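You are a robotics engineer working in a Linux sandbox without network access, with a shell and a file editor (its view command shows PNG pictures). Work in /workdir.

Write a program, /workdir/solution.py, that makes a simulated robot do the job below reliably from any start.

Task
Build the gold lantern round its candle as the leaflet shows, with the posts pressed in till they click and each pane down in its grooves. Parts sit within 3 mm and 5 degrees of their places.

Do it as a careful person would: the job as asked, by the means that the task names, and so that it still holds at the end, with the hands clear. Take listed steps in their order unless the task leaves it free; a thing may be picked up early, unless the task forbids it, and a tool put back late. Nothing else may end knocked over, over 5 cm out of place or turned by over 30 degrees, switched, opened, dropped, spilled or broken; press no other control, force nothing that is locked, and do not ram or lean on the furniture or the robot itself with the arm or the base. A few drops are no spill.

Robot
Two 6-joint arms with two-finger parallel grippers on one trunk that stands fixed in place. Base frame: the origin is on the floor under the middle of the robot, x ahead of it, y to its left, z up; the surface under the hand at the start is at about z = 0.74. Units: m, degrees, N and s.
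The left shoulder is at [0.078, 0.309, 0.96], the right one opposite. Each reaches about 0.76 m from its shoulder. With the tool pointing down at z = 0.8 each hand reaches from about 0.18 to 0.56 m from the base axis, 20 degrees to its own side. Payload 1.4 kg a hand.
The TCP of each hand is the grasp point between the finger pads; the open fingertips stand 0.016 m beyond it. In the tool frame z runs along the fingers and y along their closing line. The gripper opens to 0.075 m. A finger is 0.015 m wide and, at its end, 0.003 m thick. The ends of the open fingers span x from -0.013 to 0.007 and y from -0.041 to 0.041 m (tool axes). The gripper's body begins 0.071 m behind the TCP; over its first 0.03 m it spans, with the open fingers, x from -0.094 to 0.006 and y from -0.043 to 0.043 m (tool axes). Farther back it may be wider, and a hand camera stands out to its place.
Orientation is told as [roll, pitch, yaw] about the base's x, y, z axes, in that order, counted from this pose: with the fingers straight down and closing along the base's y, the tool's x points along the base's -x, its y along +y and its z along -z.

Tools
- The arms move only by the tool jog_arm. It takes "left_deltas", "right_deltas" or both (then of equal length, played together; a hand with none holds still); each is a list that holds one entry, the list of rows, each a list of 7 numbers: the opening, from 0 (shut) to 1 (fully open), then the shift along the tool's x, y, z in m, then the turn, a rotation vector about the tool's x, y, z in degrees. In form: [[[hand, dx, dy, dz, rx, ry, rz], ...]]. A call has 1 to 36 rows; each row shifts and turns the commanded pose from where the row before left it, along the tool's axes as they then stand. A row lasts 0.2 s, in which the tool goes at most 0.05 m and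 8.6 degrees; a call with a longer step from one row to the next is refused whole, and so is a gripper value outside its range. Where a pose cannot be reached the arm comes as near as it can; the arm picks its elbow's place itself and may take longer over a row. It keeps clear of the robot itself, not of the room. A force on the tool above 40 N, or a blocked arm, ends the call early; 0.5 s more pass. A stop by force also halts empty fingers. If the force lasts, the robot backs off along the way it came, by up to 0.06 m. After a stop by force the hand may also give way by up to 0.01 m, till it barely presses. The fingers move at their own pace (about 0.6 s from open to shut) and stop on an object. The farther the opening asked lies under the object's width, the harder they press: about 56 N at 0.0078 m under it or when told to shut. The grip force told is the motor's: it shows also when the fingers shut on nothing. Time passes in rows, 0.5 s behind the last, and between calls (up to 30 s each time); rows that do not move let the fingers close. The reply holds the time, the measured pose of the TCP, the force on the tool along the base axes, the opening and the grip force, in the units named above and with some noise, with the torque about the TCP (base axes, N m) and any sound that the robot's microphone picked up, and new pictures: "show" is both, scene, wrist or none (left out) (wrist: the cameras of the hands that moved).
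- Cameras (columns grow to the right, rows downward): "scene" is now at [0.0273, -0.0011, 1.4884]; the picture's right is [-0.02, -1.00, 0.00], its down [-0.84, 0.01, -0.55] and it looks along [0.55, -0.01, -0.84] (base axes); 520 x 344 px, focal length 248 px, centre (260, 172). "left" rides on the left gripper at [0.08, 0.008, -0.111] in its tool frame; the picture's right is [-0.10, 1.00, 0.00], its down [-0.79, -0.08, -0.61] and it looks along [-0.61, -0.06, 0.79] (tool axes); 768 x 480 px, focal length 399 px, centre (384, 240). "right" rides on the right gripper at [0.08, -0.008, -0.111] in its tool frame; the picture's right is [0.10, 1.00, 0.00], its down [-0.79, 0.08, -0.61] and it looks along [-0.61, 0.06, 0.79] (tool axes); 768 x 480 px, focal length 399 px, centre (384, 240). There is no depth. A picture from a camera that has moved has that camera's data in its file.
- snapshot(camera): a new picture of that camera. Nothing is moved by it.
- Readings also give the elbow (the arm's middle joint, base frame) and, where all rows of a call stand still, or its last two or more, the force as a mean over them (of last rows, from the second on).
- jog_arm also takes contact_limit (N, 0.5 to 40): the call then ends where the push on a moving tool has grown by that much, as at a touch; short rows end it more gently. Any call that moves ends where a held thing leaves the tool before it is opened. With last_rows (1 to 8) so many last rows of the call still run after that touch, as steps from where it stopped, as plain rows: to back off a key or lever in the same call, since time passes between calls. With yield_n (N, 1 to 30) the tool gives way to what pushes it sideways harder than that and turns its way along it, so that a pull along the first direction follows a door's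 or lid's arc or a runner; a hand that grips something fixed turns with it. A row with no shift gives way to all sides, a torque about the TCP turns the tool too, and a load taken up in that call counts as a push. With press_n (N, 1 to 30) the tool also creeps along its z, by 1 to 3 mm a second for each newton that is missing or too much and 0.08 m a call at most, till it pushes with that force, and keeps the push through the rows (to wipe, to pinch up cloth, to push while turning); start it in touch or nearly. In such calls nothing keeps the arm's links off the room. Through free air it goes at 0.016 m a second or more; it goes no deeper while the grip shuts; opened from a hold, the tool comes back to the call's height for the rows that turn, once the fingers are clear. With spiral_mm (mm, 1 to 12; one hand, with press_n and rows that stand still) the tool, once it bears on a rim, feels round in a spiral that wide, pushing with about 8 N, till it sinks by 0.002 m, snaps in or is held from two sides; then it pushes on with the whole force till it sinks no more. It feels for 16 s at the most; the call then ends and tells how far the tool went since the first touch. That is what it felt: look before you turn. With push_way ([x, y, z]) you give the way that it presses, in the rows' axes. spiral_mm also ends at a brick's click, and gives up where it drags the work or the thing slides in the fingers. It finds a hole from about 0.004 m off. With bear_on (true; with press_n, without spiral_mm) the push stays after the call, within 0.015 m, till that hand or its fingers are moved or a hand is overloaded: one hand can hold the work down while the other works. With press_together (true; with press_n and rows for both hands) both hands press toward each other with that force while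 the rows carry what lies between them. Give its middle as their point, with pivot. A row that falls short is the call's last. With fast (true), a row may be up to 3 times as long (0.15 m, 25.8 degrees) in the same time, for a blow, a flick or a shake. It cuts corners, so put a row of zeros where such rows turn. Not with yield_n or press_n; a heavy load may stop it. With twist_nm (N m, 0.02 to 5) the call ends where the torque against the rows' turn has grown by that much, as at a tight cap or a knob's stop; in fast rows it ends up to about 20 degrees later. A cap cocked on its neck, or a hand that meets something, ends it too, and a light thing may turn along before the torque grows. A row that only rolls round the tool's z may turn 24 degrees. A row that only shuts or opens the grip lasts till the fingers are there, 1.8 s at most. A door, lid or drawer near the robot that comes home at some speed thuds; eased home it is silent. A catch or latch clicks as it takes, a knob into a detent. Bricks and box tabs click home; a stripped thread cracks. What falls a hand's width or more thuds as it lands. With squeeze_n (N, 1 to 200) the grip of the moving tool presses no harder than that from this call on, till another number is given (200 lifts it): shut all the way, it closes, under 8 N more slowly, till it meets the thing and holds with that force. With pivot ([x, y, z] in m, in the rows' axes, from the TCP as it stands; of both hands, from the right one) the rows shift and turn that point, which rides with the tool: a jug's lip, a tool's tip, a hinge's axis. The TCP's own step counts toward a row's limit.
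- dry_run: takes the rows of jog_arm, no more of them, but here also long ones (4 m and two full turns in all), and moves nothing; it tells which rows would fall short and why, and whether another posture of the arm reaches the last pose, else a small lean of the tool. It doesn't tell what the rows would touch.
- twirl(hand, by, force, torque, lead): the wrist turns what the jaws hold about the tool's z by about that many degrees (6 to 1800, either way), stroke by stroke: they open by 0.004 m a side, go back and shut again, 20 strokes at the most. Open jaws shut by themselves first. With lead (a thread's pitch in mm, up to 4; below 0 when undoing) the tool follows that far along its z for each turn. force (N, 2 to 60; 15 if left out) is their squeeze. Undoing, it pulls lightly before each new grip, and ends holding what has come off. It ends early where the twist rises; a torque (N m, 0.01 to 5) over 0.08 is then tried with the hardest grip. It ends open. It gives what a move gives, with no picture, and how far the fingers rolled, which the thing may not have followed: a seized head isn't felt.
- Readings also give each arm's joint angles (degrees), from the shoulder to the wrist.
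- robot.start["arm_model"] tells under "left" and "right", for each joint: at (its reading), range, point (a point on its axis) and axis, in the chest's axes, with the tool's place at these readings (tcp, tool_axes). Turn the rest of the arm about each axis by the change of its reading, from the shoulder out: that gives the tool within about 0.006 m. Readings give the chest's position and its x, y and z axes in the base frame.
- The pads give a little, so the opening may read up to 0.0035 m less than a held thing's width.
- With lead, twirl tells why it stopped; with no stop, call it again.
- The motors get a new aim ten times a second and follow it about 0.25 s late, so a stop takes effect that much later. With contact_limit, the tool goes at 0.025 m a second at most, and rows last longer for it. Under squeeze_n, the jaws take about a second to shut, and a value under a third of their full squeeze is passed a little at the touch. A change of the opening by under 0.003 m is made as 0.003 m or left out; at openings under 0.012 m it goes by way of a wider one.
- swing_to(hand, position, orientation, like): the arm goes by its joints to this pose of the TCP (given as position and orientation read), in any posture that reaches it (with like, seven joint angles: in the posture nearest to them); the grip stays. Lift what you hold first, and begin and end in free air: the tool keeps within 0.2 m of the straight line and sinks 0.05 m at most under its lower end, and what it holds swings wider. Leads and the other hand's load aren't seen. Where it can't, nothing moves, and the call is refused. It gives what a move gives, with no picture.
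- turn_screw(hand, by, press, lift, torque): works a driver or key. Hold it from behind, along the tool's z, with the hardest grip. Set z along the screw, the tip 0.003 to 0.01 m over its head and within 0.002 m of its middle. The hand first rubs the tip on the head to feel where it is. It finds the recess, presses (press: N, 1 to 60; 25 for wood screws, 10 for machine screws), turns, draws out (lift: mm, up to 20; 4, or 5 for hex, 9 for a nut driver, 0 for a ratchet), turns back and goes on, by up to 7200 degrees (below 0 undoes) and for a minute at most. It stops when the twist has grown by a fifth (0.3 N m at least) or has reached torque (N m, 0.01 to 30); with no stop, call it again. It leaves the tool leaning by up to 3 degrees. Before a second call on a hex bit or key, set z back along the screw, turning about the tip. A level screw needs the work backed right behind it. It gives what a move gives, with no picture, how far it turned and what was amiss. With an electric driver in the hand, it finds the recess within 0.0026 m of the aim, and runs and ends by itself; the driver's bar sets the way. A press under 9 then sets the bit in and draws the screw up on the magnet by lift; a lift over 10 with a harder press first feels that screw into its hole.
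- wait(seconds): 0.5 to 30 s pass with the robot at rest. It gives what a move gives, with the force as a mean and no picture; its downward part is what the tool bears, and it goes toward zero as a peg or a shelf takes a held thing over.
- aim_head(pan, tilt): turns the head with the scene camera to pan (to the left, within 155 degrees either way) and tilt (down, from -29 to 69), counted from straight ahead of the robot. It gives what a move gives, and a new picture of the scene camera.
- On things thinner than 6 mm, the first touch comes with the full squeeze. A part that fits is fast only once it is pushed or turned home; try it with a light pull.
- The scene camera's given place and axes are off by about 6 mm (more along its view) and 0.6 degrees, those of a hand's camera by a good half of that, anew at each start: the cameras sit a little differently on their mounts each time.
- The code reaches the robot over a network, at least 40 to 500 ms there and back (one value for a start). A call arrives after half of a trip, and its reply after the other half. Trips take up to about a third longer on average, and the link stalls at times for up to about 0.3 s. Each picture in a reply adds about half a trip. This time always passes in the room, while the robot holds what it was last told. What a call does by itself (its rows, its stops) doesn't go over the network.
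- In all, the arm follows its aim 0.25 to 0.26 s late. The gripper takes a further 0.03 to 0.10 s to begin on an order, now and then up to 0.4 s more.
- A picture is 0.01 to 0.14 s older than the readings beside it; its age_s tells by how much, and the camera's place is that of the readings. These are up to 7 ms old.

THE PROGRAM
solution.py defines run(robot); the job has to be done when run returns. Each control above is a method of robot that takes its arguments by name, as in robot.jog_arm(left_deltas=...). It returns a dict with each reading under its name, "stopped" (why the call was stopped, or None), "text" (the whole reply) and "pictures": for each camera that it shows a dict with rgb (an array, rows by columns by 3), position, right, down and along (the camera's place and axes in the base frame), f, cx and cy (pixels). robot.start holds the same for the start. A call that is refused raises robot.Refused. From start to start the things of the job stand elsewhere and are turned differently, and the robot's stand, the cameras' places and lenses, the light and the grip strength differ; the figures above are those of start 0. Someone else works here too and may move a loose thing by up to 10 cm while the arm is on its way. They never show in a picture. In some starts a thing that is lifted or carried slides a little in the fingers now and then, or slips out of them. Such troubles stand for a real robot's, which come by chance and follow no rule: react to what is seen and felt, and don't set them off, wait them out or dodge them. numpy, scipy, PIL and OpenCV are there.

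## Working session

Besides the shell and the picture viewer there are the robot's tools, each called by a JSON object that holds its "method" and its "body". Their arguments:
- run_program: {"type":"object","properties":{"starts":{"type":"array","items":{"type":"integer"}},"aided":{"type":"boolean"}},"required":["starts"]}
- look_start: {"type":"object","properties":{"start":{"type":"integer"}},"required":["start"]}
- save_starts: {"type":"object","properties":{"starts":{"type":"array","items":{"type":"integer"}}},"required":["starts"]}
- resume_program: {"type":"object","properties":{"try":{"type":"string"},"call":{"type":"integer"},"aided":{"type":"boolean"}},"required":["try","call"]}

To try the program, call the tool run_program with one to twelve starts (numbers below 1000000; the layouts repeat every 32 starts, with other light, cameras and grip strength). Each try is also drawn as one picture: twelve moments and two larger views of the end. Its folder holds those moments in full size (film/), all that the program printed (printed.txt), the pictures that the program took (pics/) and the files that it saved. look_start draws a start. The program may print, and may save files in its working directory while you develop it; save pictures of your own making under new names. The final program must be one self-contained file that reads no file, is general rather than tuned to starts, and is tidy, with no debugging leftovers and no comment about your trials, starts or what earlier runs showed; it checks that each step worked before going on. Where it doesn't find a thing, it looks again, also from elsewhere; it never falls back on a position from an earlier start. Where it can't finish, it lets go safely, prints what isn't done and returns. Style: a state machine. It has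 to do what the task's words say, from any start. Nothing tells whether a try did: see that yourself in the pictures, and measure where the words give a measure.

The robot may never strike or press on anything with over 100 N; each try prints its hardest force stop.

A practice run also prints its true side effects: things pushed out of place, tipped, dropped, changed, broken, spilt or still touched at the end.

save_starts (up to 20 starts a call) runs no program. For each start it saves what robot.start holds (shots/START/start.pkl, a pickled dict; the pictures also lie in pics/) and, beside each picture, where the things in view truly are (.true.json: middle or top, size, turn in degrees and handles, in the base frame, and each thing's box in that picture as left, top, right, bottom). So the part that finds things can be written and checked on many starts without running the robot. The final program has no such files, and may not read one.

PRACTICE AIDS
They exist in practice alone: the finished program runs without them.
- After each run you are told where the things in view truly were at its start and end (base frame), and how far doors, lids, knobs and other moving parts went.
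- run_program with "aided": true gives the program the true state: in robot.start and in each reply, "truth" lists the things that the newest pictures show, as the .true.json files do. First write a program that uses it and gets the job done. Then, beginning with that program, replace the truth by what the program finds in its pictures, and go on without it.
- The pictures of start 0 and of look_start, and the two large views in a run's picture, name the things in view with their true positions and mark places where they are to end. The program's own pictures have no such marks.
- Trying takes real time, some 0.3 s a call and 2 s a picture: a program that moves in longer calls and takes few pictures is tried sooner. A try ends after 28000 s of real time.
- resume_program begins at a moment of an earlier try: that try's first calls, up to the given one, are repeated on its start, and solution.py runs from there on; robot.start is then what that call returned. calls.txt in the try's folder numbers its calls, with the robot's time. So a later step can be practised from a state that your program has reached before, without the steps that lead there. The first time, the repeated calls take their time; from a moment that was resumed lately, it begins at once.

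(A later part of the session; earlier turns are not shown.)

```bash
cd /workdir; sed -n 195,275p runs/059_start94/log.txt | cut -c1-220; sed -n 395,425p runs/059_start94/log.txt | cut -c1-220; cat src/48_*.py src/44_*.py
```

```text
 132 t135.4 r 2 rows sum [6.  7.2 6. ] at [ 360.2 -155.2  851.3] F [1.1, -0.3, 18.3] op 0.0175  ['heard: snap'] 
 133 t137.4 r 7 rows sum [-30.7 -35.5 -31.2] at [ 362.  -153.6  853.7] F [-0.9, -0.5, -2.9] op 0.0175   
 134 t138.2 r 1 rows sum [1.5 0.6 2.2] at [ 362.1 -153.9  853.6] F [-1.0, 0.2, 0.3] op 0.0175   
 135 t139.3 r 2 rows sum [0. 0. 0.] at [ 362.  -153.6  853.6] F [-0.3, -0.2, -0.1] op 0.0423   
 136 t140.9 r 5 rows sum [ -0.3  -0.8 -55. ] at [ 362.3 -173.1  902.7] F [0.5, -0.5, -0.5] op 0.0423   
       miss [-0.74 -0.2  -2.27] [-0.22  0.27  0.01] lead [0.37 0.1  1.13]
 138 LOOK r l base:454/0.78 roof:71/0.75 postB:45/1.00 paneB:70/1.00 candle:106/0.92 post0:30/0.87 post1:31/0.81 post2:195/0.81 post3:94/0.60 pane1:80/0.76 pane2:61/0.77 pane3:71/0.77   0.3s
   LEFT post2 right [ 1.24  0.69 -0.17  0.19 -0.18 -0.15] [-0.05 -0.2  -0.17 -0.   -0.01 -0.  ]
 138 t STATE set_post
 140 t146.3 r 20 rows sum [ 184.5  -88.  -195.6] at [ 264.1 -397.  1031.5] F [0.8, -0.6, -0.2] op 0.0423   
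 142 t149.3 l 11 rows sum [244.8 102.3  44.5] at [400.4 241.8 905.9] F [0.5, -0.8, 0.6] op 0.0416   
 143 LOOK l base:77/0.83 roof:122/0.83 postB:74/1.00 paneB:44/0.91 candle:26/1.00 post0:117/0.96 post1:61/0.80 post2:70/0.96 post3:61/0.98 pane2:8/1.00 pane3:29/0.86   0.1s
 144 t150.7 l 3 rows sum [ 0.9 -1.2 15.1] at [399.3 239.  893.2] F [-2.5, 0.4, 0.2] op 0.0416   
       miss [0.15 0.61 2.93] [ 0.08 -0.11 -0.19] lead [-0.07 -0.32 -1.46]
     settle 1 calls, left [-0.42  0.15 -2.96 -0.04  0.08  0.21]
 145 t152.3 l 5 rows sum [-0.3 -0.7 35.6] at [400.1 226.8 861. ] F [1.9, 0.6, -0.9] op 0.0416   
       miss [1.11 0.35 2.66] [-0.07 -0.15 -0.14] lead [-0.63 -0.52 -2.78]
 146 LOOK l base:46/0.80 roof:97/0.73 postB:75/1.00 paneB:41/0.93 candle:23/1.00 post0:119/0.93 post1:59/0.90 post2:29/1.00 post3:20/1.00 pane2:2/1.00 pane3:12/1.00   0.1s
 147 t153.5 l 2 rows sum [-0.8 -1.3  7.9] at [398.9 222.3 853.7] F [0.0, 0.4, 0.3] op 0.0416   
       miss [ 0.59 -1.09  1.16] [-0.01 -0.18 -0.15] lead [-0.93  0.02 -3.34]
 148 t154.3 l 1 rows sum [ 0.7 -0.3  0.3] at [398.7 222.7 852.4] F [-0.6, 0.6, -0.5] op 0.0416   
       miss [ 0.37 -0.74 -0.12] [0.01 0.01 0.27] lead [-1.13  0.4  -3.28]
     settle 2 calls, left [-0.66  0.37  0.37 -0.08  0.01 -0.26]
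 149 t155.5 l 2 rows sum [0. 0. 0.] at [398.4 223.  851.9] F [-0.2, 0.2, 1.6] op 0.0175   
 150 t156.9 l 4 rows sum [-10.6   3.1 -27.7] at [397.8 222.8 876.1] F [-2.1, -0.3, -2.1] op 0.0175   
       miss [-1.94 -0.03 -1.69] [ 0.15  0.74 -0.09] lead [0.39 0.13 0.83]
     settle 1 calls, left [ 0.33 -0.74  1.68  0.72  0.15 -0.17]
 151 LOOK l base:20/0.85 roof:119/0.65 postB:47/1.00 paneB:1/1.00 post0:106/0.76 post1:20/0.90 post2:51/1.00 post3:34/1.00   0.1s
 153 t168.3 l 26 rows sum [-379.1 -116.4  105.1] at [ 264.5 -166.8  904.4] F [0.2, 0.3, -1.3] op 0.0175   
 154 LOOK l base:42/1.00 paneB:78/0.97 candle:9/1.00 post0:109/0.94 post2:116/0.90 pane0:39/0.82 pane1:136/0.76 pane2:154/0.74 pane3:182/0.82   0.1s
 154 t TROUBLE Trouble('the right arm has no free way')
 154 t STATE recover
 155 t179.6 l 1 rows sum [-1.9  1.4 -5.4] at [ 263.5 -166.   904.8] F [0.8, -1.1, -0.4] op 0.0175   
 156 t180.4 r 1 rows sum [-0.8  1.9  0. ] at [ 264.2 -396.  1031.6] F [1.0, -0.3, 0.5] op 0.0749   
 156 t STATE survey
 158 LOOK s base:74/0.81 roof:13/1.00 paneB:15/1.00 candle:8/1.00 post0:12/0.75 pane0:34/0.91 pane1:6/1.00 pane2:1/1.00 pane3:18/0.78   0.1s
 160 t189.3 l 29 rows sum [ 369.9  108.1 -125.4] at [398.4 222.7 878.1] F [0.5, 0.1, -0.6] op 0.0175   
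 162 LOOK s base:100/0.88 roof:59/1.00 postB:68/0.90 paneB:53/0.94 candle:14/1.00 post0:16/0.69 post1:24/0.75 post2:24/0.58 post3:21/0.71 pane0:41/0.85 pane1:40/0.93 pane2:38/0.84 pane3:50/0.82   0.1s
 163 LOOK l base:21/0.90 roof:124/0.69 postB:48/1.00 paneB:2/1.00 post0:108/0.77 post1:14/1.00 post2:49/1.00 post3:36/1.00   0.1s
 164 LOOK r base:12/0.83 paneB:87/1.00 post2:76/0.97 pane0:68/0.90 pane1:51/0.76 pane2:85/0.84 pane3:172/0.86   0.1s
 164 t STATE set_post
 166 t197.1 l 22 rows sum [-377.8 -116.9  105.7] at [ 263.7 -165.9  903.6] F [0.0, 0.9, -0.5] op 0.0175   
 167 LOOK l base:46/1.00 paneB:79/0.97 candle:9/1.00 post0:108/0.95 post2:117/0.91 pane0:33/0.82 pane1:129/0.74 pane2:150/0.69 pane3:179/0.80   0.1s
 167 t TROUBLE Trouble('the right arm has no free way')
 167 t STATE recover
 168 t209.6 l 1 rows sum [-1.8  1.  -4.9] at [ 263.6 -164.8  904.8] F [-0.3, -1.5, -0.3] op 0.0175   
 168 t STATE survey
 170 LOOK s base:73/0.81 roof:13/1.00 paneB:15/1.00 candle:8/1.00 post0:11/0.82 pane0:35/0.94 pane1:7/1.00 pane2:1/1.00 pane3:18/0.78   0.1s
 172 t219.8 l 25 rows sum [ 379.6  115.3 -101.5] at [400.3 223.5 881.5] F [-0.3, -0.9, 0.0] op 0.0175   
 174 LOOK s base:101/0.88 roof:59/1.00 postB:68/0.90 paneB:52/0.90 candle:14/1.00 post0:17/0.76 post1:24/0.75 post2:24/0.58 post3:21/0.71 pane0:41/0.85 pane1:40/0.90 pane2:38/0.84 pane3:51/0.86   0.1s
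 175 LOOK l base:21/0.86 roof:120/0.62 postB:49/1.00 paneB:7/1.00 post0:108/0.90 post2:47/1.00 post3:41/1.00   0.1s
 176 LOOK r base:12/0.75 paneB:86/1.00 post2:77/0.95 pane0:68/0.93 pane1:53/0.79 pane2:85/0.81 pane3:172/0.84   0.1s
 176 t STATE set_post
 178 t229.8 l 32 rows sum [-360.2  -23.9  167.1] at [ 263.4 -165.7  903.4] F [0.2, 0.0, -0.4] op 0.0175   
 179 LOOK l base:47/1.00 paneB:77/0.99 candle:9/1.00 post0:108/0.95 post2:119/0.92 pane0:34/0.82 pane1:131/0.76 pane2:153/0.69 pane3:182/0.80   0.1s
 179 t TROUBLE Trouble('the right arm has no free way')
 179 t STATE recover
 180 t242.0 l 1 rows sum [-1.1  0.8 -5.5] at [ 263.3 -165.   904.5] F [0.3, -0.4, -0.4] op 0.0175   
 180 t STATE survey
 182 LOOK s base:72/0.82 roof:12/1.00 paneB:15/1.00 candle:8/1.00 post0:11/0.73 pane0:35/0.94 pane1:7/1.00 pane2:1/1.00 pane3:17/0.88   0.1s
 184 t249.3 l 21 rows sum [ 379.8  119.7 -107.1] at [398.7 223.4 879.7] F [-1.4, 0.6, -1.6] op 0.0175   
 186 LOOK s base:99/0.88 roof:59/1.00 postB:68/0.90 paneB:52/0.90 candle:14/1.00 post0:16/0.81 post1:24/0.75 post2:25/0.56 post3:21/0.71 pane0:40/0.85 pane1:41/0.90 pane2:38/0.84 pane3:51/0.82   0.1s
 187 LOOK l base:21/0.86 roof:119/0.68 postB:49/1.00 paneB:2/1.00 post0:107/0.92 post1:6/1.00 post2:49/1.00 post3:32/0.97   0.1s
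 188 LOOK r base:12/0.67 paneB:85/1.00 post2:78/0.95 pane0:68/0.93 pane1:51/0.84 pane2:85/0.81 pane3:169/0.83   0.1s
 188 t STATE set_post
 190 t259.2 l 31 rows sum [-372.6 -101.5   93.6] at [ 263.9 -165.7  902.9] F [0.3, 0.2, -0.6] op 0.0175   
 191 LOOK l base:47/0.98 paneB:78/0.97 candle:10/1.00 post0:108/0.94 post2:117/0.92 pane0:32/0.88 pane1:129/0.77 pane2:151/0.72 pane3:179/0.80   0.1s
 191 t TROUBLE Trouble('the right arm has no free way')
 191 t STATE recover
 192 t271.4 l 1 rows sum [-1.   1.4 -5. ] at [ 263.6 -164.5  904.1] F [0.3, 0.2, -1.3] op 0.0175   
 192 t STATE survey
 194 LOOK s base:72/0.82 roof:13/1.00 paneB:15/1.00 candle:8/1.00 post0:12/0.92 pane0:35/0.94 pane1:8/0.88 pane2:1/1.00 pane3:17/0.94   0.1s
 196 t278.8 l 24 rows sum [378.8 114.4 -99.4] at [400.7 223.3 882. ] F [-0.5, -0.6, 0.1] op 0.0175   
 198 LOOK s base:99/0.88 roof:59/1.00 postB:68/0.90 paneB:52/0.94 candle:14/1.00 post0:17/0.71 post1:24/0.75 post2:25/0.56 post3:21/0.71 pane0:40/0.85 pane1:40/0.93 pane2:38/0.89 pane3:51/0.88   0.1s
 199 LOOK l base:24/0.92 roof:120/0.65 postB:49/1.00 paneB:12/0.92 post0:107/0.93 post2:49/0.98 post3:42/0.98   0.1s
 200 LOOK r base:12/0.67 paneB:85/1.00 post2:78/0.95 pane0:68/0.90 pane1:51/0.84 pane2:84/0.82 pane3:168/0.81   0.1s
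 200 t STATE set_post
 202 t281.8 l 2 rows sum [ -4.8   0.2 -12.8] at [398.5 222.9 890.4] F [1.1, 0.2, -1.2] op 0.0175   
 203 LOOK l base:24/0.79 roof:121/0.73 postB:47/1.00 paneB:5/1.00 post0:109/0.89 post1:15/1.00 post2:55/1.00 post3:25/0.92   0.1s
 204 t283.2 l 3 rows sum [ 5.1 -0.8 19.3] at [400.8 222.3 875.2] F [0.0, -0.1, -0.6] op 0.0175   
       miss [2.18 0.63 3.56] [ 0.05 -0.06 -0.09] lead [-1.04 -0.28 -1.78]
 299 t388.5 l 4 rows sum [14.2 -4.5 11.9] at [ 260.3 -162.9  856.3] F [-0.8, 0.2, 17.8] op 0.0175  ['heard: snap'] 
 300 t391.3 l 11 rows sum [-72.9  23.3 -61.1] at [ 262.  -166.4  861. ] F [-0.5, -0.2, -1.1] op 0.0175   
 301 t392.1 l 1 rows sum [ 1.8 -0.5  2.4] at [ 262.7 -166.3  860.8] F [0.0, -0.6, -2.8] op 0.0175   
 302 t393.3 l 2 rows sum [0. 0. 0.] at [ 262.9 -166.2  860.7] F [-0.2, -1.1, 0.4] op 0.0423   
 303 t394.9 l 5 rows sum [ -0.6   2.1 -54.5] at [ 264.5 -147.3  911. ] F [0.4, -1.7, 0.3] op 0.0423   
       miss [ 1.47 -0.1  -1.08] [0.23 0.   0.21] lead [-0.75  0.08  0.55]
 305 LOOK l r base:125/0.71 roof:54/0.87 postB:113/0.96 paneB:127/0.96 candle:80/1.00 post0:101/0.74 post1:199/0.93 post2:165/0.87 post3:12/1.00 pane0:69/0.81 pane1:143/0.75 pane2:142/0.80 pane3:144/0.84   0.2s
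   LEFT post1 left [ 0.13  0.41  1.36 -0.15 -0.28  0.17] [ 0.39  0.15  0.61  0.21 -0.02 -0.36]
 305 t STATE set_post
 305 t TROUBLE Trouble('the right arm has no free way')
 305 t STATE recover
 306 t405.9 l 2 rows sum [ 0.5  1.2 -9.1] at [ 265.3 -144.7  920.6] F [1.2, -2.3, 0.7] op 0.0423   
       miss [ 1.37 -1.19  0.15] [0.12 0.07 0.02] lead [-0.69  0.6  -0.08]
 307 t406.9 r 2 rows sum [ -0.3   0.5 -10.4] at [ 101.5 -149.4  930. ] F [0.7, 0.1, -0.1] op 0.0749   
       miss [ 0.19  1.63 -1.22] [-0.08  0.04  0.04] lead [-0.09 -0.81  0.61]
 308 t408.1 r 3 rows sum [  0.   -0.6 -20.7] at [  93.4 -151.9  949.4] F [0.4, -0.6, -0.4] op 0.0749   
       miss [ 0.39 -0.33  0.  ] [-0.35  0.14  0.04] lead [-0.3  -0.66  0.61]
 308 t STATE survey
 310 LOOK s base:66/0.77 roof:21/1.00 paneB:18/1.00 candle:11/1.00 post1:14/0.64 post2:4/1.00 pane0:25/1.00 pane1:6/1.00 pane2:6/1.00 pane3:33/0.85   0.1s
 312 t415.4 l 26 rows sum [ 378.   374.3 -248.9] at [ 265.8  355.7 1034.3] F [0.8, -0.5, 0.9] op 0.0423   
 314 t418.7 r 13 rows sum [-222.3 -229.7  -10.5] at [ 263.1 -397.5 1029. ] F [-0.3, 0.9, -1.0] op 0.0749   
 316 LOOK s base:88/0.82 roof:60/1.00 postB:74/0.88 paneB:52/0.88 candle:14/1.00 post0:21/0.67 post1:25/0.72 post2:24/0.54 post3:21/0.76 pane0:40/0.88 pane1:42/0.90 pane2:37/0.84 pane3:51/0.84   0.2s
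 317 LOOK l roof:20/0.80 postB:136/1.00 post3:78/1.00   0.1s
 318 LOOK r base:15/0.53 paneB:87/1.00 post2:79/0.96 pane0:73/0.85 pane1:48/0.75 pane2:81/0.85 pane3:170/0.84   0.1s
 318 t STATE set_post
 320 t426.5 r 25 rows sum [-352.1  262.6  258.2] at [396.8  26.  910.1] F [0.9, 0.1, 0.4] op 0.042   
 321 LOOK r roof:100/0.71 postB:82/1.00 post3:104/0.90   0.1s
 322 t427.7 r 2 rows sum [-0.4  1.7 14.8] at [395.1  32.9 896.5] F [0.8, 1.0, 0.6] op 0.042   
       miss [1.48 0.32 2.36] [ 0.27 -0.44 -0.26] lead [-0.74 -0.18 -1.15]
     settle 1 calls, left [-1.09 -1.49 -2.11  0.5  -0.26  0.1 ]
 323 t429.3 r 5 rows sum [ 1.   1.2 35. ] at [393.2  44.6 863.9] F [-1.7, -1.6, 0.3] op 0.042   
# --------------------------------------------------------------------------
# The bench: all things, and keeping track of them
# --------------------------------------------------------------------------
POST_HOLES = [shift(x, 0, 0.02) for x in (-0.09, -0.03, 0.03, 0.09)]
PANE_SLOTS = [shift(0, y, 0.006) for y in (-0.075, -0.025, 0.025, 0.075)]
SLIDING, SWIVELLING = np.array([1, 0, 1, 0, 0.6, 0]), np.array([0.5, 0, 0.5, 0.6, 0.6, 0.6])
SLACK = {"post": SLIDING, "pane": SLIDING, "candle": SLIDING, "roof": SWIVELLING, "base": SWIVELLING}
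ALONG_SLOT = np.eye(6)[0]
PERIODS = {"base": 90, "roof": 90, "candle": 1, "post block": 180, "pane block": 180}


class Bench:
    def __init__(self, robot):
        self.robot, self.belief = robot, Belief()
        self.random, self.troubles = np.random.default_rng(1), 0
        self.left, self.right = self.arms = [Arm(robot, self.belief, side) for side in SIDES]
        self.head = Node(self.belief, [3.5, 3.5, 7, 0.5, 0.5, 0.5])
        self.edge, self.first_clue = None, None
        self.fixtures = {"platform": PLATFORM, "wall": shift(y=NEAREST_WALL) @ WALL_FACE}
        kinds = ["base", "roof", "post block", "pane block", "candle"] + ["post"] * 4 + ["pane"] * 4
        self.things = [Thing(self.belief, kind) for kind in kinds]
        self.base, self.roof, self.post_block, self.pane_block, self.candle = self.things[:5]
        self.posts, self.panes = self.things[5:9], self.things[9:]
        for post, hole in zip(self.posts, POST_HOLES):
            post.put(self.post_block, hole, doubt(0.3, 0.2, 0.4, 0.8))
        for pane, slot in zip(self.panes, PANE_SLOTS):
            pane.put(self.pane_block, slot, [0.7, 0.4, 0.2, 0.6, 0.2, 0.4])

    def other(self, arm):
        return self.right if arm is self.left else self.left

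    def whim(self, shape=None):
        """Random extra costs, so that what has led to trouble is not simply done again."""
        return self.random.uniform(0, 0.2 * min(self.troubles, 4), shape)

    def placed(self):
        return [thing for thing in self.things if thing.placed()]

    def family(self, head):
        """A thing or an arm's load, with all that rides on it."""
        members = [head] if isinstance(head, Thing) else []
        for thing in self.things:
            if thing.parent is head and thing.known:
                members += self.family(thing)
        return members

    def support(self, head, seen, missing):
        """How many more of a family showed than failed to."""
        return sum((thing in seen) - (thing in missing) for thing in self.family(head))

    def load(self, arm):
        return [moved_balls(inv(arm.pose()) @ thing.pose(), BALLS[thing.kind]) for thing in self.family(arm)]

    def obstacles(self, arm, without=(), other_arm=True):
        """What an arm has to keep clear of."""
        things = self.clutter([*without, *self.family(arm)]).things
        return Obstacles(things, self.other(arm).balls() if other_arm else (), side=arm.side)

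    def litter(self, arm):
        """What else an empty hand should keep clear of while a thing is lost, as a list."""
        if self.placed() == self.things or self.family(arm):
            return []
        return [Litter(self.base.point(), 0.1 * any(post.parent is self.base for post in self.posts))]

    def clutter(self, without):
        """All but some things, as obstacles to what stands on the table."""
        things = [(thing.kind, thing.pose()) for thing in self.placed() if thing not in without]
        return Obstacles(things + list(self.fixtures.items()), table=False)

    def on_table(self, rows):
        """Whether sets of balls lie wholly behind the table's near edge."""
        return (rows[..., 0] - rows[..., 3]).min(-1) > self.edge + 0.005

    def screens(self):
        screens = [(PLATFORM_SHAPE, PLATFORM, 0.005)]
        for arm in self.arms:
            frames = arm.frames(arm.joints())[0]
            screens.append((gripper_shape(arm.side, arm.opening)[0], frames[6], 0.001))
            screens += [(shape, frames[link], 0.0) for link, shape in LIMB_SHAPES.items()]
        return screens

    def scene_view(self, pan=0):
        self.robot.aim_head(pan=pan, tilt=52)
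        picture = self.robot.snapshot(camera="scene")["pictures"]["scene"]
        self.head.local = camera_pose(picture)
        return View(picture, self.head, noise=2.0)

    def fit(self, views, things=None):
        return fit_edges(self.belief, views, self.placed() if things is None else things, self.screens)

    def judge(self, views):
        """Fit the belief to views. Gives the things that are seen where they are
        believed to be, and those that should show but do not."""
        def least(thing):
            return 0.42 if thing.parent in self.arms else 0.55

        def poor(fit, share=least):
            return [thing for thing in fit.met if fit.count(thing) >= 25 and fit.share(thing) < share(thing)]

        saved, things = self.belief.save(), self.placed()
        fit = self.fit(views)
        suspects, missing, astray = poor(fit, lambda thing: 0.55), [], fit.share() < 0.55
        for _ in range(2 if suspects else 0):
            self.belief.restore(saved)
            for thing in suspects:
                thing.loosen(self.stray(thing) * (thing not in missing))
            for arm in self.arms:
                looking = any(view.camera is arm.camera for view in views)
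                self.belief.loosen(arm.play, PLAY * 4 * (astray and looking or any(t.parent is arm for t in suspects)))
            fit = self.fit(views, [thing for thing in things if thing not in missing])
            missing += poor(fit)
            if not poor(fit):
                break
        if fit.share() < 0.5:
            self.belief.restore(saved)
            return [], missing
        return [thing for thing in fit.met if fit.count(thing) >= 20 and fit.share(thing) >= least(thing)], missing

    @staticmethod
    def stray(thing):
        """How far a thing may have got from its place and still be fitted."""
        if thing.parent is ROOM:
            return np.maximum(thing.sigma, doubt(7, 0, 0, 5))
        return SLACK[thing.kind] * 7 if isinstance(thing.parent, Arm) else Bench.stray_in(thing.parent)

    @staticmethod
    def stray_in(holder):
        return ALONG_SLOT * 8 + 0.7 if holder.kind == "pane block" else doubt(1, 3, 1.5, 1.5)

    def look(self, *arms):
        return self.judge([arm.view() for arm in arms])

    def route(self, arm, goal):
        """Commands that take the tool to a true pose, clear of everything; None if there are none."""
        q, obstacles = arm.joints_for(goal), self.obstacles(arm)
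        opening = arm.opening if self.family(arm) else max(arm.opening, arm.asked_opening)
        tries = (0.025, 0.0), (0.014, 0.0), (0.014, 0.02), (0.007, 0.0), (0.007, 0.01)
        for litter, (margin, wary) in itertools.product([self.litter(arm)] + [[]] * len(self.litter(arm)), tries):
            obstacles.balls = self.other(arm).balls() + [0, 0, 0, wary]
            legs = find_route(arm, q[0], [obstacles] + litter, opening, self.load(arm), margin, self.random)
            if legs and arm.allowed(paced(arm, legs)):
                return paced(arm, legs)
        return None

    def travel(self, arm, *goals):
        """Go to the first of these poses that there is a way to, and tell which."""
        if arm.adrift:
            arm.anchor()
        for number, goal in enumerate(goals):
            aims = joint_room(arm.joints_for(goal)[0]) > (-5 if goal is goals[-1] else 3) and self.route(arm, goal)
            if aims:
                arm.lead = np.eye(4)
                arm.send(aims)
                if arm.halted or distance(arm.pose(), goal) > 0.03:
                    arm.adrift = True
                    raise Trouble(f"the {arm.side} arm did not get there: {arm.halted or 'it came to rest elsewhere'}")
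                return number
        arm.unreached += goals[-1:]
        raise Trouble(f"the {arm.side} arm has no free way")

    def park(self, arm):
        """Take a hand aside; with a load, back to where it lifted that."""
        y = min(0.4 * SIDES[arm.side], (self.fixtures["wall"] @ inv(WALL_FACE))[1, 3] - 0.12)
        goal = arm.lifted if self.family(arm) else tool_pose((0.27, y, 1.03), 150 * (y - arm_foot(arm.side)[1]), 20)
        if distance(arm.pose(), goal) > 0.03:
            self.travel(arm, goal)

    def pattern(self, thing):
        riders = [rider for rider in self.family(thing)[1:] if rider.kind in ("post", "pane")]
        own = 0.5 if riders else 1.0
        groups = [(colour, weight * own, points) for colour, weight, points in colour_pattern(thing.kind)]
        for rider in riders:
            colour, weight, points = colour_pattern(rider.kind)[0]
            groups.append((colour, weight * 0.5 / len(riders), carry(rider.local, points / 1000) * 1000))
        return groups

    def try_poses(self, thing, views, guesses, needed):
        """Fit a thing to views from each guess (score, parent, pose, doubt, pivot). Keeps the
        best if its score and the share of its edges that show add up to what is needed."""
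        before, trials = (dict(vars(thing)), self.belief.save()), []
        for score, *guess in guesses:
            thing.put(*guess)
            fit, family = self.fit(views), self.family(thing)
            shown = fit.share(*family) * min(1, sum(map(fit.count, family)) / 15 / len(views))
            trials.append((score + shown, (dict(vars(thing)), self.belief.save())))
            self.belief.restore(before[1])
        merit, (attributes, state) = max([(needed, before)] + trials, key=lambda trial: trial[0])
        vars(thing).update(attributes)
        self.belief.restore(state)
        return merit > needed

    def search(self, thing, view):
        """Look all over the table for a thing that stands upright. Tells whether it was found."""
        family, guesses, period = self.family(thing), [], PERIODS[thing.kind]
        yaws = yaw_of(thing.pose()) + np.arange(-period / 2, period / 2, 6)
        for score, x, y, yaw in colour_search(view, self.pattern(thing), yaws, 6):
            T = standing(x, y, yaw, TABLE)
            if score > 0.45 and self.clutter(family).gaps(moved_balls(T, BALLS[thing.kind])) > -0.012:
                guesses.append((score, ROOM, T, doubt(6, 0.1, 0.05, 4)))
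        return self.try_poses(thing, [view], guesses, 1.45)


# --------------------------------------------------------------------------
# Routes through free air
# --------------------------------------------------------------------------
def way_points(side, ends, random):
    """Ever more postures to go by: none, those over and behind both ends, then random ones round the way."""
    yield ends[:0]
    lengths = np.arange(0.03, 0.17, 0.03) + random.uniform(-0.01, 0.01)
    yield joint_angles(side, [tool for T in arm_frames(side, ends)[:, 6] for k in lengths
                              for tool in (shift(z=k) @ T, T @ shift(z=-k / 2))])
    for count in (25, 60, 120):
        q = ends[0] + (ends[1] - ends[0]) * random.choice([0, 0.1, 0.3, 0.5, 0.7, 0.9, 1], (count, 1))
        scatter = random.normal(size=(count, 6)) * random.uniform(0.2, 1.2, (count, 1))
        tools = arm_frames(side, q)[:, 6]
        tools[:, :3, 3] += np.c_[scatter[:, :2], np.abs(scatter[:, 2])] * 0.07
        yield np.vstack([q + scatter * [10, 22, 22, 25, 12, 12], joint_angles(side, tools)])


def find_route(arm, goal, layers, opening, load, margin, random):
    """Legs that lead from the arm's posture to the goal with a margin to each layer of obstacles, or None.
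    A leg is closely spaced joint readings and the gap at each. A load is kept low, over the table."""
    ends = np.array([arm.joints(), goal])
    frames = arm.frames(ends)
    end_balls, end_tools = arm_balls(frames, opening, load), frames[:, 6]
    end_gaps = np.array([layer.gaps(end_balls) for layer in layers]) - 0.001
    extent = (np.abs(end_balls[..., :2]) + end_balls[..., 3:]).max((0, 1))
    bounds = np.maximum(extent + 0.015, (0.57, 0.56))
    nearest = min(end_tools[:, 0, 3].min() - 0.015, 0.34) if load else 0.0
    innermost, highest = min(outreach(frames).min() - 0.005, 0.1), max(end_tools[:, 2, 3].max() + 0.05, 1.15)

    def check(q):
        frames = arm.frames(q)
        rows = arm_balls(frames, opening, load)
        gaps = np.array([layer.gaps(rows) for layer in layers])
        needed = np.minimum(margin, (end_gaps[:, None] + 0.2 * distance(frames[:, 6, None], end_tools)).min(-1))
        within = (np.abs(rows[..., :2]) + rows[..., 3:] < bounds).all((1, 2)) & (frames[:, 6, 0, 3] > nearest)
        within &= (outreach(frames) > innermost) & (frames[:, 6, 2, 3] < highest)
        return gaps.min(0), (gaps >= needed).all(0) & within

    def leg(a, b):
        q = np.linspace(a, b, int(np.abs(b - a) @ [0.6, 0.6, 0.5, 0.4, 0.4, 0.2] / 0.45) + 2)[1:]
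        if check(q[::len(q) // 8 + 1])[1].all():
            gaps, free = check(q)
            return (q, gaps) if free.all() else None

    nodes, tried = ends, {}
    for extra in way_points(arm.side, ends, random):
        extra = np.vstack([ends, extra[joint_room(extra) > 1]])
        nodes = np.vstack([nodes, extra[2:][check(extra)[1][2:]]])
        tools = arm.frames(nodes)[:, 6]
        heights = np.maximum(tools[:, 2, 3] - end_tools[:, 2, 3].min(), 0) * bool(load)
        costs = distance(tools[:, None], tools) * (1 + 4 * (heights[:, None] + heights)) + 0.03
        for (a, b), found in tried.items():
            costs[a, b] = costs[a, b] if found else 99
        for _ in range(200):
            lengths, before = dijkstra(costs, indices=0, return_predecessors=True)
            if lengths[1] > 50:
                break
            order = [1]
            while order[0]:
                order.insert(0, before[order[0]])
            for a, b in zip(order, order[1:]):
                if (a, b) not in tried:
                    tried[a, b] = leg(nodes[a], nodes[b])
                if not tried[a, b]:
                    costs[a, b] = 99
                    break
            else:
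                return [tried[pair] for pair in zip(order, order[1:])]
    return None


def paced(arm, legs):
    """Poses to command, one a row: slower at corners and where the gap is small."""
    aims = [arm.aim]
    for q, gaps in legs:
        tools = arm.aims_for(q)
        left = np.minimum(distance(tools, aims[-1]), distance(tools, tools[-1]))
        steps = np.clip(np.minimum(gaps, 0.012 + 0.7 * left), 0.008, 0.04)
        for k, T in enumerate(tools):
            ahead = tools[min(k + 1, len(tools) - 1)]
            turn = norm(rotvec(aims[-1][:3, :3].T @ ahead[:3, :3]))
            if k == len(tools) - 1 or distance(aims[-1], ahead) > steps[k] or turn > 8:
                aims.append(T)
    return aims[1:]
```

```bash
cd /workdir; cat src/60_*.py; cat dev/v.py dev/tail.py
```

```text
# --------------------------------------------------------------------------
# The state machine. Each state is a method that returns the next one.
# --------------------------------------------------------------------------
TROUBLES_IN_A_ROW, TROUBLES_IN_ALL, REGRIPS, REARRANGEMENTS = 10, 40, (4, 7), 8
DEPTHS = {"post block": 0.013, "pane block": 0.02}


class Builder:
    def __init__(self, robot):
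        self.robot, self.bench = robot, Bench(robot)
        self.done, self.sited, self.drawn = [], False, {}

    def run(self, state):
        troubles = 0
        while state:
            try:
                state = state()
            except (Trouble, self.robot.Refused) as trouble:
                print("Trouble:", trouble)
                troubles, self.bench.troubles = troubles + 1, self.bench.troubles + 1
                hopeful = self.bench.troubles < TROUBLES_IN_A_ROW and troubles < TROUBLES_IN_ALL
                state = self.recover if hopeful else self.give_up

    def survey(self):
        """Find what is not where it is believed to be: first with the hands where they are, then with them aside."""
        bench, before = self.bench, self.bench.base.pose()
        for aside in (False, True)[bench.edge is None:]:
            for arm in bench.arms[:2 * aside]:
                bench.park(arm)
            view = bench.scene_view()
            bench.edge = bench.edge or table_edge(view)
            if aside and not any(map(bench.family, bench.arms)):
                bench.fixtures.update(**find_leaflet(view), **find_wall(view))
            seen, missing = bench.judge([view]) if bench.placed() else ([], [])
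            for thing in bench.things:
                support, loose = bench.support(thing, seen, missing), thing.parent is ROOM
                if loose and thing.misses < 2 and (support > 0 or thing.kind in PERIODS and bench.search(thing, view)):
                    thing.loosen(thing.sigma * thing.misses)
                elif aside and (thing.misses > 1 or loose and support < 0):
                    if (thing not in self.done or thing is bench.candle) and thing.parent not in bench.arms:
                        thing.lose()
        if not bench.first_clue and bench.placed() == bench.things:
            bench.first_clue = Clue(bench, view)
        self.sited &= bool(distance(before, bench.base.pose()) < 0.025)
        for arm in bench.arms:
            bench.look(arm)
        return self.decide

    def decide(self):
        bench = self.bench
        if not all(thing.known for thing in bench.things):
            return self.find
        if bench.candle.misses > 2:
            raise Trouble("the candle is no longer seen in its place")
        if not self.sited:
            return self.site_base
        for parts, state in (([bench.candle], self.set_candle), (bench.posts, self.set_post),
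                             (bench.panes, self.set_pane), ([bench.roof], self.set_roof)):
            if any(part not in self.done for part in parts):
                return state
        return self.inspect

    def find(self):
        """Look for a lost thing from elsewhere."""
        thing = next(thing for thing in self.bench.things if not thing.known)
        for arm in self.bench.arms:
            self.bench.park(arm)
        hunt(self.bench, thing)
        if thing in self.done and thing.parent is ROOM:
            self.done.remove(thing)
        return self.decide

    def site_base(self):
        bench, base = self.bench, self.bench.base
        cost, site = best_site(bench, bench.family(base))
        if bench.candle.parent is ROOM and base.parent is ROOM:
            if best_site(bench, [base, bench.candle])[0] < cost - 0.3:
                return self.set_candle
        if base.parent is not ROOM or distance(site, base.pose()) > 0.001 and self.choose([base], ROOM, [site]):
            job = self.fetch([base], ROOM, [site])
            lower_base(job)
            job.let_go()
        self.sited = True
        return self.decide

    def set_candle(self):
        job = self.fetch([self.bench.candle], self.bench.base, [CANDLE_PLACE])
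        lower(job, 0.009)
        return self.finish(job)

    def set_post(self):
        job = self.fetch_next(self.bench.posts, SOCKETS, self.bench.left)
        if insert_post(job):
            self.progress(job.thing)
        job.let_go()
        return self.decide

    def set_pane(self):
        job = self.fetch_next(self.bench.panes, GROOVES, self.bench.right)
        slide_pane(job)
        return self.finish(job)

    def set_roof(self):
        job = self.fetch([self.bench.roof], self.bench.base, [ROOF_PLACE])
        lower_roof(job)
        return self.finish(job)

    def inspect(self):
        bench = self.bench
        for arm in bench.arms:
            bench.park(arm)
        if bench.roof in bench.judge([bench.scene_view()])[1]:
            self.done.remove(bench.roof)
            raise Trouble("the roof is not seen on the lantern")
        print("The lantern is built.")

    def recover(self):
        """Stop pushing, let go of what is not being carried, and get clear."""
        bench = self.bench
        for arm in bench.arms:
            self.feel(arm)
            arm.relax()
            if not bench.family(arm) and arm.asked_opening == 0:
                arm.grip(arm.opening + 0.02)
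            back_off(bench, arm)
        for arm in bench.arms:
            if any(thing.misses > 2 for thing in bench.family(arm)[:1]):
                bench.park(arm)
                self.release(arm)
        return self.find if any(thing.misses and not thing.known for thing in bench.things) else self.survey

    def give_up(self):
        """Put back what is in the hands, take them aside, and tell what is not done."""
        bench = self.bench
        for arm in bench.arms:
            for step in (self.feel, self.put_back, self.release, bench.park):
                try:
                    step(arm)
                except (Trouble, self.robot.Refused) as trouble:
                    print("Trouble:", trouble)
        left = [part.kind for part in (bench.candle, *bench.posts, *bench.panes, bench.roof) if part not in self.done]
        counts = [f"{kind} ({left.count(kind)})" for kind in dict.fromkeys(left)]
        print("Not done:", ", ".join(counts) or "the last check")

    def feel(self, arm):
        """Check by the opening that a hand still has its load."""
        for thing in self.bench.family(arm)[:1]:
            if arm.holds(arm.handling.width):
                thing.loosen(SLACK[thing.kind] * 6 * thing.misses)
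            else:
                print(f"The {thing.kind} has slipped out of the fingers.")
                thing.lose()
                arm.weight = 0.0

    def put_back(self, arm):
        for thing in self.bench.family(arm)[:1]:
            job = Carry(self.bench, thing, *arm.source)
            lower(job, DEPTHS.get(getattr(job.onto, "kind", None), 0.0))
            job.let_go()

    def release(self, arm):
        """Lower what is still held onto whatever is under it, and open the fingers."""
        load = self.bench.load(arm)
        if load:
            tools = np.array([shift(z=-k) @ arm.pose() for k in np.arange(0, 0.3, 0.004)])
            gaps = self.bench.obstacles(arm).gaps(arm_balls(arm.frames(arm.joints_for(tools)), arm.opening, load))
            arm.move(tools[np.argmax(gaps < 0.002)])
            arm.weight = 0.0
            self.bench.family(arm)[0].lose()
        if arm.asked_opening == 0:
            arm.grip(arm.opening + 0.02)
            back_off(self.bench, arm)

    def progress(self, part):
        self.done.append(part)
        self.bench.troubles = 0
        for arm in self.bench.arms:
            arm.unreached.clear()

    def finish(self, job):
        job.let_go()
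        if not job.seated():
            raise Trouble(f"the {job.thing.kind} does not sit in its place")
        self.progress(job.thing)
        return self.decide

    def choose(self, things, onto, places):
        """The easiest of these things to take to the first of these places that any can be taken to:
        (arm, thing, tool pose in its frame, place), or None."""
        arms = [arm for arm in self.bench.arms if not self.bench.family(arm)]
        for place in places if arms else ():
            options = [(*best_grip(self.bench, thing, onto.pose() @ place, arms), thing) for thing in things]
            cost, arm, hold, thing = min(options, key=lambda option: option[0])
            if cost < np.inf:
                return arm, thing, hold, place
        return None

    def fetch(self, things, onto, places):
        """Have one of these things in a hand, so held that it can be set in at one of these places."""
        bench, thing = self.bench, things[0]
        if thing.parent in bench.arms and bench.troubles in REGRIPS:
            self.put_back(thing.parent)
        for count in itertools.count():
            if thing.parent in bench.arms:
                break
            choice = self.choose(things, onto, places)
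            if choice:
                arm, thing, hold, place = choice
                take(bench, arm, thing, hold)
                places = [place] + places
            elif count < REARRANGEMENTS and handling_of(thing) is not HANDLING[thing.kind]:
                self.rearrange(thing, [onto.pose() @ place for place in places])
            else:
                raise Trouble(f"no hand can take a {thing.kind} to its place")
        for place in places:
            job = Carry(bench, thing, onto, place)
            if job.cost < np.inf:
                return job
        self.put_back(thing.parent)
        raise Trouble(f"the {thing.kind} cannot be set in as it was held")

    def rearrange(self, thing, goals):
        """One step to make a fallen thing easier to take: lay it down elsewhere, slide it, or tip it up."""
        bench = self.bench
        if thing.kind == "pane":
            cost, holder, stop, arm, hold, station = best_stop(bench, thing, goals[0])
            if cost == np.inf:
                raise Trouble("there is no stop to tip the pane up against")
            x, y, z, _, _, yaw = offset(inv(stop @ BEFORE_STOP) @ face_of(thing))
            if max(abs(x) / 14, abs(y) / 14, z / 4, abs(wrap(yaw, 180)) / 14) < 1:
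                return tip_up(bench, arm, thing, holder, stop, hold)
            return slide_flat(bench, thing, station)
        cost, arm, hold, left, rest = best_rest(bench, thing, goals, bench.arms)
        if cost < np.inf:
            take(bench, arm, thing, hold)
            job = Carry(bench, thing, ROOM, left)
            lower(job, 0.0)
            job.let_go(rest if thing is bench.roof else None)
        elif thing.kind in PRESSING:
            slide_flat(bench, thing, best_clearing(bench, thing))
        else:
            raise Trouble(f"no hand can take the fallen {thing.kind}")

    def fetch_next(self, parts, places, arm):
        """Fetch the next post or pane: one that has strayed, else one from its block. The far places come first."""
        bench, base = self.bench, self.bench.base
        filled = [part.local[:3, 3] for part in parts if part.parent is base]
        places = [place for place in places if all(norm(place[:3, 3] - spot) > 0.01 for spot in filled)]
        places.sort(key=lambda place: bench.whim() / 4 - norm((base.pose() @ place)[:2, 3] - arm_foot(arm.side)[:2]))
        parts = [part for part in parts if part not in self.done]
        for part in parts:
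            if part.parent is base:
                return self.fetch([part], base, [part.local] + places)
            if part.parent in (ROOM, *bench.arms):
                return self.fetch([part], base, places)
        return self.fetch(self.bring_in_reach(parts, base.pose() @ places[0], arm), base, places)

    def bring_in_reach(self, parts, goal, arm):
        """Draw a block nearer if some of its parts are hard to take, and put it back
        for the last part. Gives the parts that may be taken now."""
        bench, block = self.bench, parts[0].parent
        if block not in self.drawn and len(parts) > 1:
            worst = max(best_grip(bench, part, goal, bench.arms)[0] for part in parts)
            cost, handle, way = best_draw(bench, arm, parts, goal) if worst > 1.6 + bench.troubles else [np.inf] * 3
            if cost < worst:
                self.drawn[block] = handle, block.point()
                drag_block(bench, arm, handle, way)
        if block in self.drawn:
            handle, home = self.drawn[block]
            if parts != [handle]:
                return [part for part in parts if part is not handle]
            for leeway in (LEEWAY, LEEWAY, LEEWAY + 0.01):
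                way = (home - block.point()) * [1, 1, 0]
                short = way - unit(way) * leeway
                if norm(way) > leeway + 0.007 and best_drag(bench, arm, handle, short)[0] < np.inf:
                    drag_block(bench, arm, handle, short)
        return parts


def run(robot):
    builder = Builder(robot)
    builder.run(builder.survey)
from load import *
import _all
src=open(W+'dev/tail.py').read()
exec(src[src.index('def nodes_of'):src.index('_judge=')])
def rundir(r):
    a,_,b=str(r).partition('_');return sorted(glob.glob(W+'runs/%03d_start'%int(a)+(b or '*')))[0]
def pic_files(d):
    import re
    F=sorted(glob.glob(d+'/pics/*.png'),key=lambda f:int(os.path.basename(f).split('_')[0]))
    m=re.search(r'pics (\d+) real',open(d+'/printed.txt').read())
    return F[-int(m.group(1)):] if m else [f for f in F if not os.path.basename(f).startswith('000')]
def picture(d,n,cam):
    f=pic_files(d)[n]
    assert cam in f,(f,cam)
    j=json.load(open(f[:-4]+'.json'));rgb=cv2.imread(f)[...,::-1].copy()
    return dict(j,rgb=rgb)
_B=[]
def bench0():
    if not _B: _B.append(Bench(Fake(shot(0))))
    return _B[0]
def open_look(r,n,when='before'):
    d=rundir(r);L=pickle.load(open(f'{d}/look_{n:03d}.pkl','rb'));B=bench0();load_state(B,L[when])
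    P=[picture(d,k,c) for k,c in L['pics']]
    V=[View(p,B.head,2.0) if c=='scene' else View(p,getattr(B,c).camera) for p,(k,c) in zip(P,L['pics'])]
    return B,V,P,L
def overlay(B,v,p,z=1,box=None,col=(0,255,0),im=None):
    if im is None:
        im=p['rgb'][...,::-1].copy()
        if box: im=im[box[1]:box[3],box[0]:box[2]]
        im=cv2.resize(im,None,fx=z,fy=z,interpolation=cv2.INTER_CUBIC)
    pts,_,num=visible_edges(v,B.placed(),B.screens())
    for u in v.pixels(carry(inv(v.camera.pose()),pts)):
        u=(u+.5-(box[:2] if box else 0))*z-.5
        cv2.circle(im,(int(u[0]*16),int(u[1]*16)),12 if z<2 else 18,col,-1,cv2.LINE_AA,4)
    return im
def around(B,v,point,half):
    u=v.pixels(carry(inv(v.camera.pose()),point));u=np.clip(u,half,v.size-half).astype(int)
    return (u[0]-half[0],u[1]-half[1],u[0]+half[0],u[1]+half[1])
if __name__=='__main__':
    # v.py run n[,n..] [thing[:dz] zoom]
    r=sys.argv[1];ims=[]
    for n in map(int,sys.argv[2].split(',')):
        B,V,P,L=open_look(r,n,'after')
        for v,p in zip(V,P):
            box,z=None,1
            if len(sys.argv)>3:
                name,_,dz=sys.argv[3].partition(':');z=float(sys.argv[4]);th=[t for t in B.things if label(B,t)==name][0]
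                box=around(B,v,carry(th.pose(),[0,0,float(dz or 0)/1000]),np.array([int(320/z),int(240/z)]))
            im=overlay(B,v,p,z,box)
            ims.append(im if v.camera is B.head else im[::-1,::-1])
    grid(ims,min(2,len(ims)),flip=False)

# ======================= development harness =======================
import pickle,time,os,sys
np.set_printoptions(precision=2,suppress=True,linewidth=170)
LOGF=open('log.txt','w',buffering=1)
def log(*a): print(*a,file=LOGF)
class Tap:
    def __init__(s,r): s.r=r;s.start=r.start;s.Refused=r.Refused;s.n=0;s.truth=None;s.last=None
    def __getattr__(s,name):
        f=getattr(s.r,name)
        def call(**k):
            rep=f(**k);s.n+=1;s.last=rep
            if 'truth' in rep: s.truth=rep['truth']
            if name in('snapshot','aim_head'): s.pics.append((len(s.pics),k.get('camera','scene')))
            elif name=='dry_run':
                if 'short' in rep['text']: log('%4d'%s.n,'t DRY',rep['text'][:200])
            elif name in('jog_arm','wait'):
                side='left' if 'left_deltas' in k else 'right';rows=np.array(k.get(side+'_deltas',[[[0]*7]])[0])
                extra=[x for x in rep['text'].split('\n') if not x.startswith(('left_','right_','chest','head','t:','right joints','left joints','The pict'))]
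                log('%4d'%s.n,'t%.1f'%rep['t'],side[0],len(rows),'rows sum',np.round(rows[:,1:4].sum(0)*1000,1),'at',np.round(np.array(rep[side+'_position'])*1000,1),'F',rep[side+'_ft_force'],'op',rep[side+'_opening'],rep['stopped'] or '',extra or '',{a:b for a,b in k.items() if 'deltas' not in a} or '')
            return rep
        return call
    pics=[]
def nodes_of(B): return B.things+B.arms+[a.camera for a in B.arms]+[B.head]
RIMS={'r':BY_THE_RIM}
def dump_state(B):
    N=nodes_of(B)
    return dict(fixtures=B.fixtures,edge=B.edge,first=B.first_clue and {k:(v if k!='view' else (v.f,v.centre,v.size)) for k,v in vars(B.first_clue).items()},b=B.belief.save(),n=[(None if n.parent is ROOM else N.index(n.parent),n.local,n.pivot,getattr(n,'known',None)) for n in N],sig=[(t.sigma,t.misses) for t in B.things],troubles=B.troubles,
      held=[([(tab,k) for tab in('HANDLING','FALLEN','RIMS') for k,h in globals()[tab].items() if h is a.handling],a.source and (None if a.source[0] is ROOM else N.index(a.source[0]),a.source[1])) for a in B.arms],
      arms=[{k:getattr(a,k) for k in('read','aim','lead','opening','asked_opening','told_mount','weight','lifted','posture','adrift','unreached')} for a in B.arms])
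def load_state(B,d):
    N=nodes_of(B);B.belief.restore(d['b']);B.edge=d.get('edge',.19);B.first_clue=None;B.fixtures=d.get('fixtures') or dict(d.get('leaflet',[]),platform=PLATFORM,wall=shift(y=1.05))
    if d.get('first'):
        c=B.first_clue=Clue.__new__(Clue);vars(c).update(d['first']);v=c.view=View.__new__(View);v.f,v.centre,v.size=d['first']['view']
    for n,(p,l,pv,kn) in zip(N,d['n']):
        n.parent=ROOM if p is None else N[p];n.local=l;n.pivot=pv if pv.ndim==2 else pose(t=pv)
        if kn is not None: n.known=kn
    for a,v in zip(B.arms,d['arms']): a.__dict__.update(v)
    for t,v in zip(B.things,d.get('sig',())): t.sigma,t.misses=v
    B.troubles=d.get('troubles',0)
    for a,(h,so) in zip(B.arms,d.get('held',())): a.handling=globals()[h[0][0]][h[0][1]] if h else None;a.source=so and (ROOM if so[0] is None else N[so[0]],so[1])
def label(B,t): return t.kind.replace(' block','B')+(str((B.posts+B.panes).index(t)%4) if t in B.posts+B.panes else '')
_judge=Bench.judge;_fit=Bench.fit
def fit_(B,views,things=None):
    B.last_fit=_fit(B,views,things);return B.last_fit
def judge_(B,views):
    t=time.process_time();before=dump_state(B);before['first']=None;old={th:th.pose() for th in B.placed()}
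    seen,missing=_judge(B,views);f=B.last_fit;R=B.robot
    pics=R.pics[-len(views):]
    for th in old:
        d=offset(inv(old[th])@th.pose()) if th.parent is ROOM else offset(inv(th.relative(before['b'][0][th.slots]))@th.relative(B.belief.x[th.slots]))
        if th.kind=='candle': d[5]=0
        if norm(d[:3])>2.5 or norm(d[3:])>2.5: log('     SHIFT',label(B,th),'in hand' if th.parent in B.arms else '',d)
    pickle.dump(dict(before=before,after=dict(dump_state(B),first=None),pics=pics),open('look_%03d.pkl'%R.n,'wb'))
    log('%4d'%R.n,'LOOK',' '.join(c[0] for _,c in pics),' '.join('%s:%d/%.2f'%(label(B,th),f.count(th),f.share(th)) for th in f.met if f.count(th)),'MISSING' if missing else '',[label(B,m) for m in missing] or '','%.1fs'%(time.process_time()-t))
    return seen,missing
Bench.judge=judge_;Bench.fit=fit_
_settle=Arm.settle
def settle_(a,goal,tol,part=np.eye(4)):
    n=a.robot.n;_settle(a,goal,tol,part)
    log('     settle',a.robot.n-n,'calls, left',offset(inv(goal@part)@a.pose()@part))
Arm.settle=settle_
_miss=miss
def miss(A,B):
    if sys._getframe(1).f_code.co_name=='align': log('     align',offset(inv(B)@A))
    return _miss(A,B)

_steer=Arm.steer
def steer_(a,goal,step=.008,thrust=0.):
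    _steer(a,goal,step,thrust);held=[t for t in BENCH[0].things if t.parent is a];part=inv(a.pose())@held[0].pose() if held else np.eye(4)
    G=goal@part;N=a.pose()@part
    log('       miss',(N[:3,3]-G[:3,3])*1000,rotvec(N[:3,:3]@G[:3,:3].T),'lead',((a.lead@a.read)[:3,3]-a.read[:3,3])*1000)
Arm.steer=steer_
BENCH=[]
_binit=Bench.__init__
def binit(B,robot): BENCH[:]=[B];_binit(B,robot)
Bench.__init__=binit


_try=Bench.try_poses
def try_(B,thing,views,guesses,needed):
    fits=[];f0=Bench.fit
    def ff(B,v,t=None): fits.append((f0(B,v,t),thing.pose()));return fits[-1][0]
    before=dump_state(B);Bench.fit=ff;r=_try(B,thing,views,guesses,needed);Bench.fit=f0
    if len(views)>1:
        pickle.dump(dict(before=before,after=dump_state(B),pics=B.robot.pics[-len(views):]),open('look_%03d.pkl'%(B.robot.n+5000),'wb'))
        for g,(f,T) in zip(guesses,fits): log('     TRY',label(B,thing),'%.2f'%g[0],'%d/%.2f'%(f.count(thing),f.share(thing)),'place' if g[1] is not ROOM else '',carry(T,Z*BODIES[thing.kind][1])*1000,T[:3,2])
        log('%4d'%B.robot.n,'t FOUND' if r else 't NOTFOUND',carry(thing.pose(),Z*BODIES[thing.kind][1])*1000,thing.pose()[:3,2])
    return r
Bench.try_poses=try_
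DROPS={}
_arrive=Carry.arrive
def arrive_(j):
    k=j.thing.kind;todo=DROPS.get(k)
    part=todo.pop(0) if todo else None
    if part is None: return _arrive(j)
    j.bench.park(j.bench.other(j.arm));a=j.arm
    aims=j.bench.route(a,j.tool(shift(z=j.handling.rise+.014))) or j.bench.route(a,j.tool(shift(z=j.handling.rise)))
    n=int(round(part*len(aims)))
    if n: a.send(aims[:n])
    a.grip(a.handling.opening+.02);a.send([a.aim]*3+[a.aim@shift(z=-.06)]);a.grip(0.0);log('%4d'%a.robot.n,'t DROPPED',k,j.thing.point()*1000)
    raise Trouble('dropped on purpose')
Carry.arrive=arrive_
_send=Arm.send;SENT=[]
def send_(a,aims,step=.045):
    _send(a,aims,step);SENT.append((a.robot.n,a.side,joint_angles(a.side,a.aim)[0],a.joints(),a.weight,a.halted));pickle.dump(SENT,open('sent.pkl','wb'))
Arm.send=send_
_let=Carry.let_go
def let_(j,*k):
    a=offset(j.away());_let(j,*k);log('   LEFT',label(j.bench,j.thing),j.arm.side,a,offset(j.away()))
Carry.let_go=let_
RESUME=None
def swap(v,f):
    if isinstance(v,(list,tuple,set)): return type(v)(swap(x,f) for x in v)
    if isinstance(v,dict): return {swap(k,f):swap(x,f) for k,x in v.items()}
    return f(v)
def plain(b): return swap({k:v for k,v in b.__dict__.items() if k not in('robot','bench')},lambda v:'#%d'%nodes_of(b.bench).index(v) if isinstance(v,Node) else v)
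def unplain(b,d): return swap(d,lambda v:nodes_of(b.bench)[int(v[1:])] if isinstance(v,str) and v[:1]=='#' else v)
def wrap_state(name):
    f=getattr(Builder,name)
    def g(b):
        log('%4d'%b.robot.n,'t STATE',name)
        pickle.dump((dump_state(b.bench),plain(b),name),open('state_%03d.pkl'%b.robot.n,'wb'))
        try: return f(b)
        except Exception as e:
            log('%4d'%b.robot.n,'t TROUBLE',repr(e));print(b.robot.n,name,end=' ');raise
    setattr(Builder,name,g)
for n_ in [n for n,f in Builder.__dict__.items() if callable(f) and n not in('__init__','run','decide') and f.__code__.co_argcount==1 and n.split('_')[0] in('survey','site','set','inspect','recover','draw','return','give','raise','right','find','regrip','mend')]: wrap_state(n_)
def run(robot):
    robot=Tap(robot);t0=time.time()
    if RESUME:
        st=robot.start;robot.start=pickle.load(open('/workdir/shots/0/start.pkl','rb'));b=Builder(robot);robot.start=st
        d,pl,name=pickle.load(open(RESUME,'rb'));load_state(b.bench,d);b.__dict__.update(unplain(b,pl));b.run(getattr(b,name))
    else:
        b=Builder(robot);b.run(b.survey)
    print('calls',robot.n,'pics',len(robot.pics),'real s',round(time.time()-t0),'cpu',round(time.process_time()))
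_best_stop=best_stop
def best_stop(B,p,goal):
    t=time.process_time();o=_best_stop(B,p,goal);F=face_of(p)
    log('     STOP','%.2f'%o[0],*(() if o[1] is None else (o[1].kind,o[2][:2,3]*1000,o[2][:2,1],o[3].side,o[4][:3,2],'station',o[5][:2,3]*1000,round(yaw_of(o[5])),'off',offset(inv(o[2]@BEFORE_STOP)@F))),'from',F[:3,3]*1000,round(yaw_of(F)),'%.1fs'%(time.process_time()-t));return o
```

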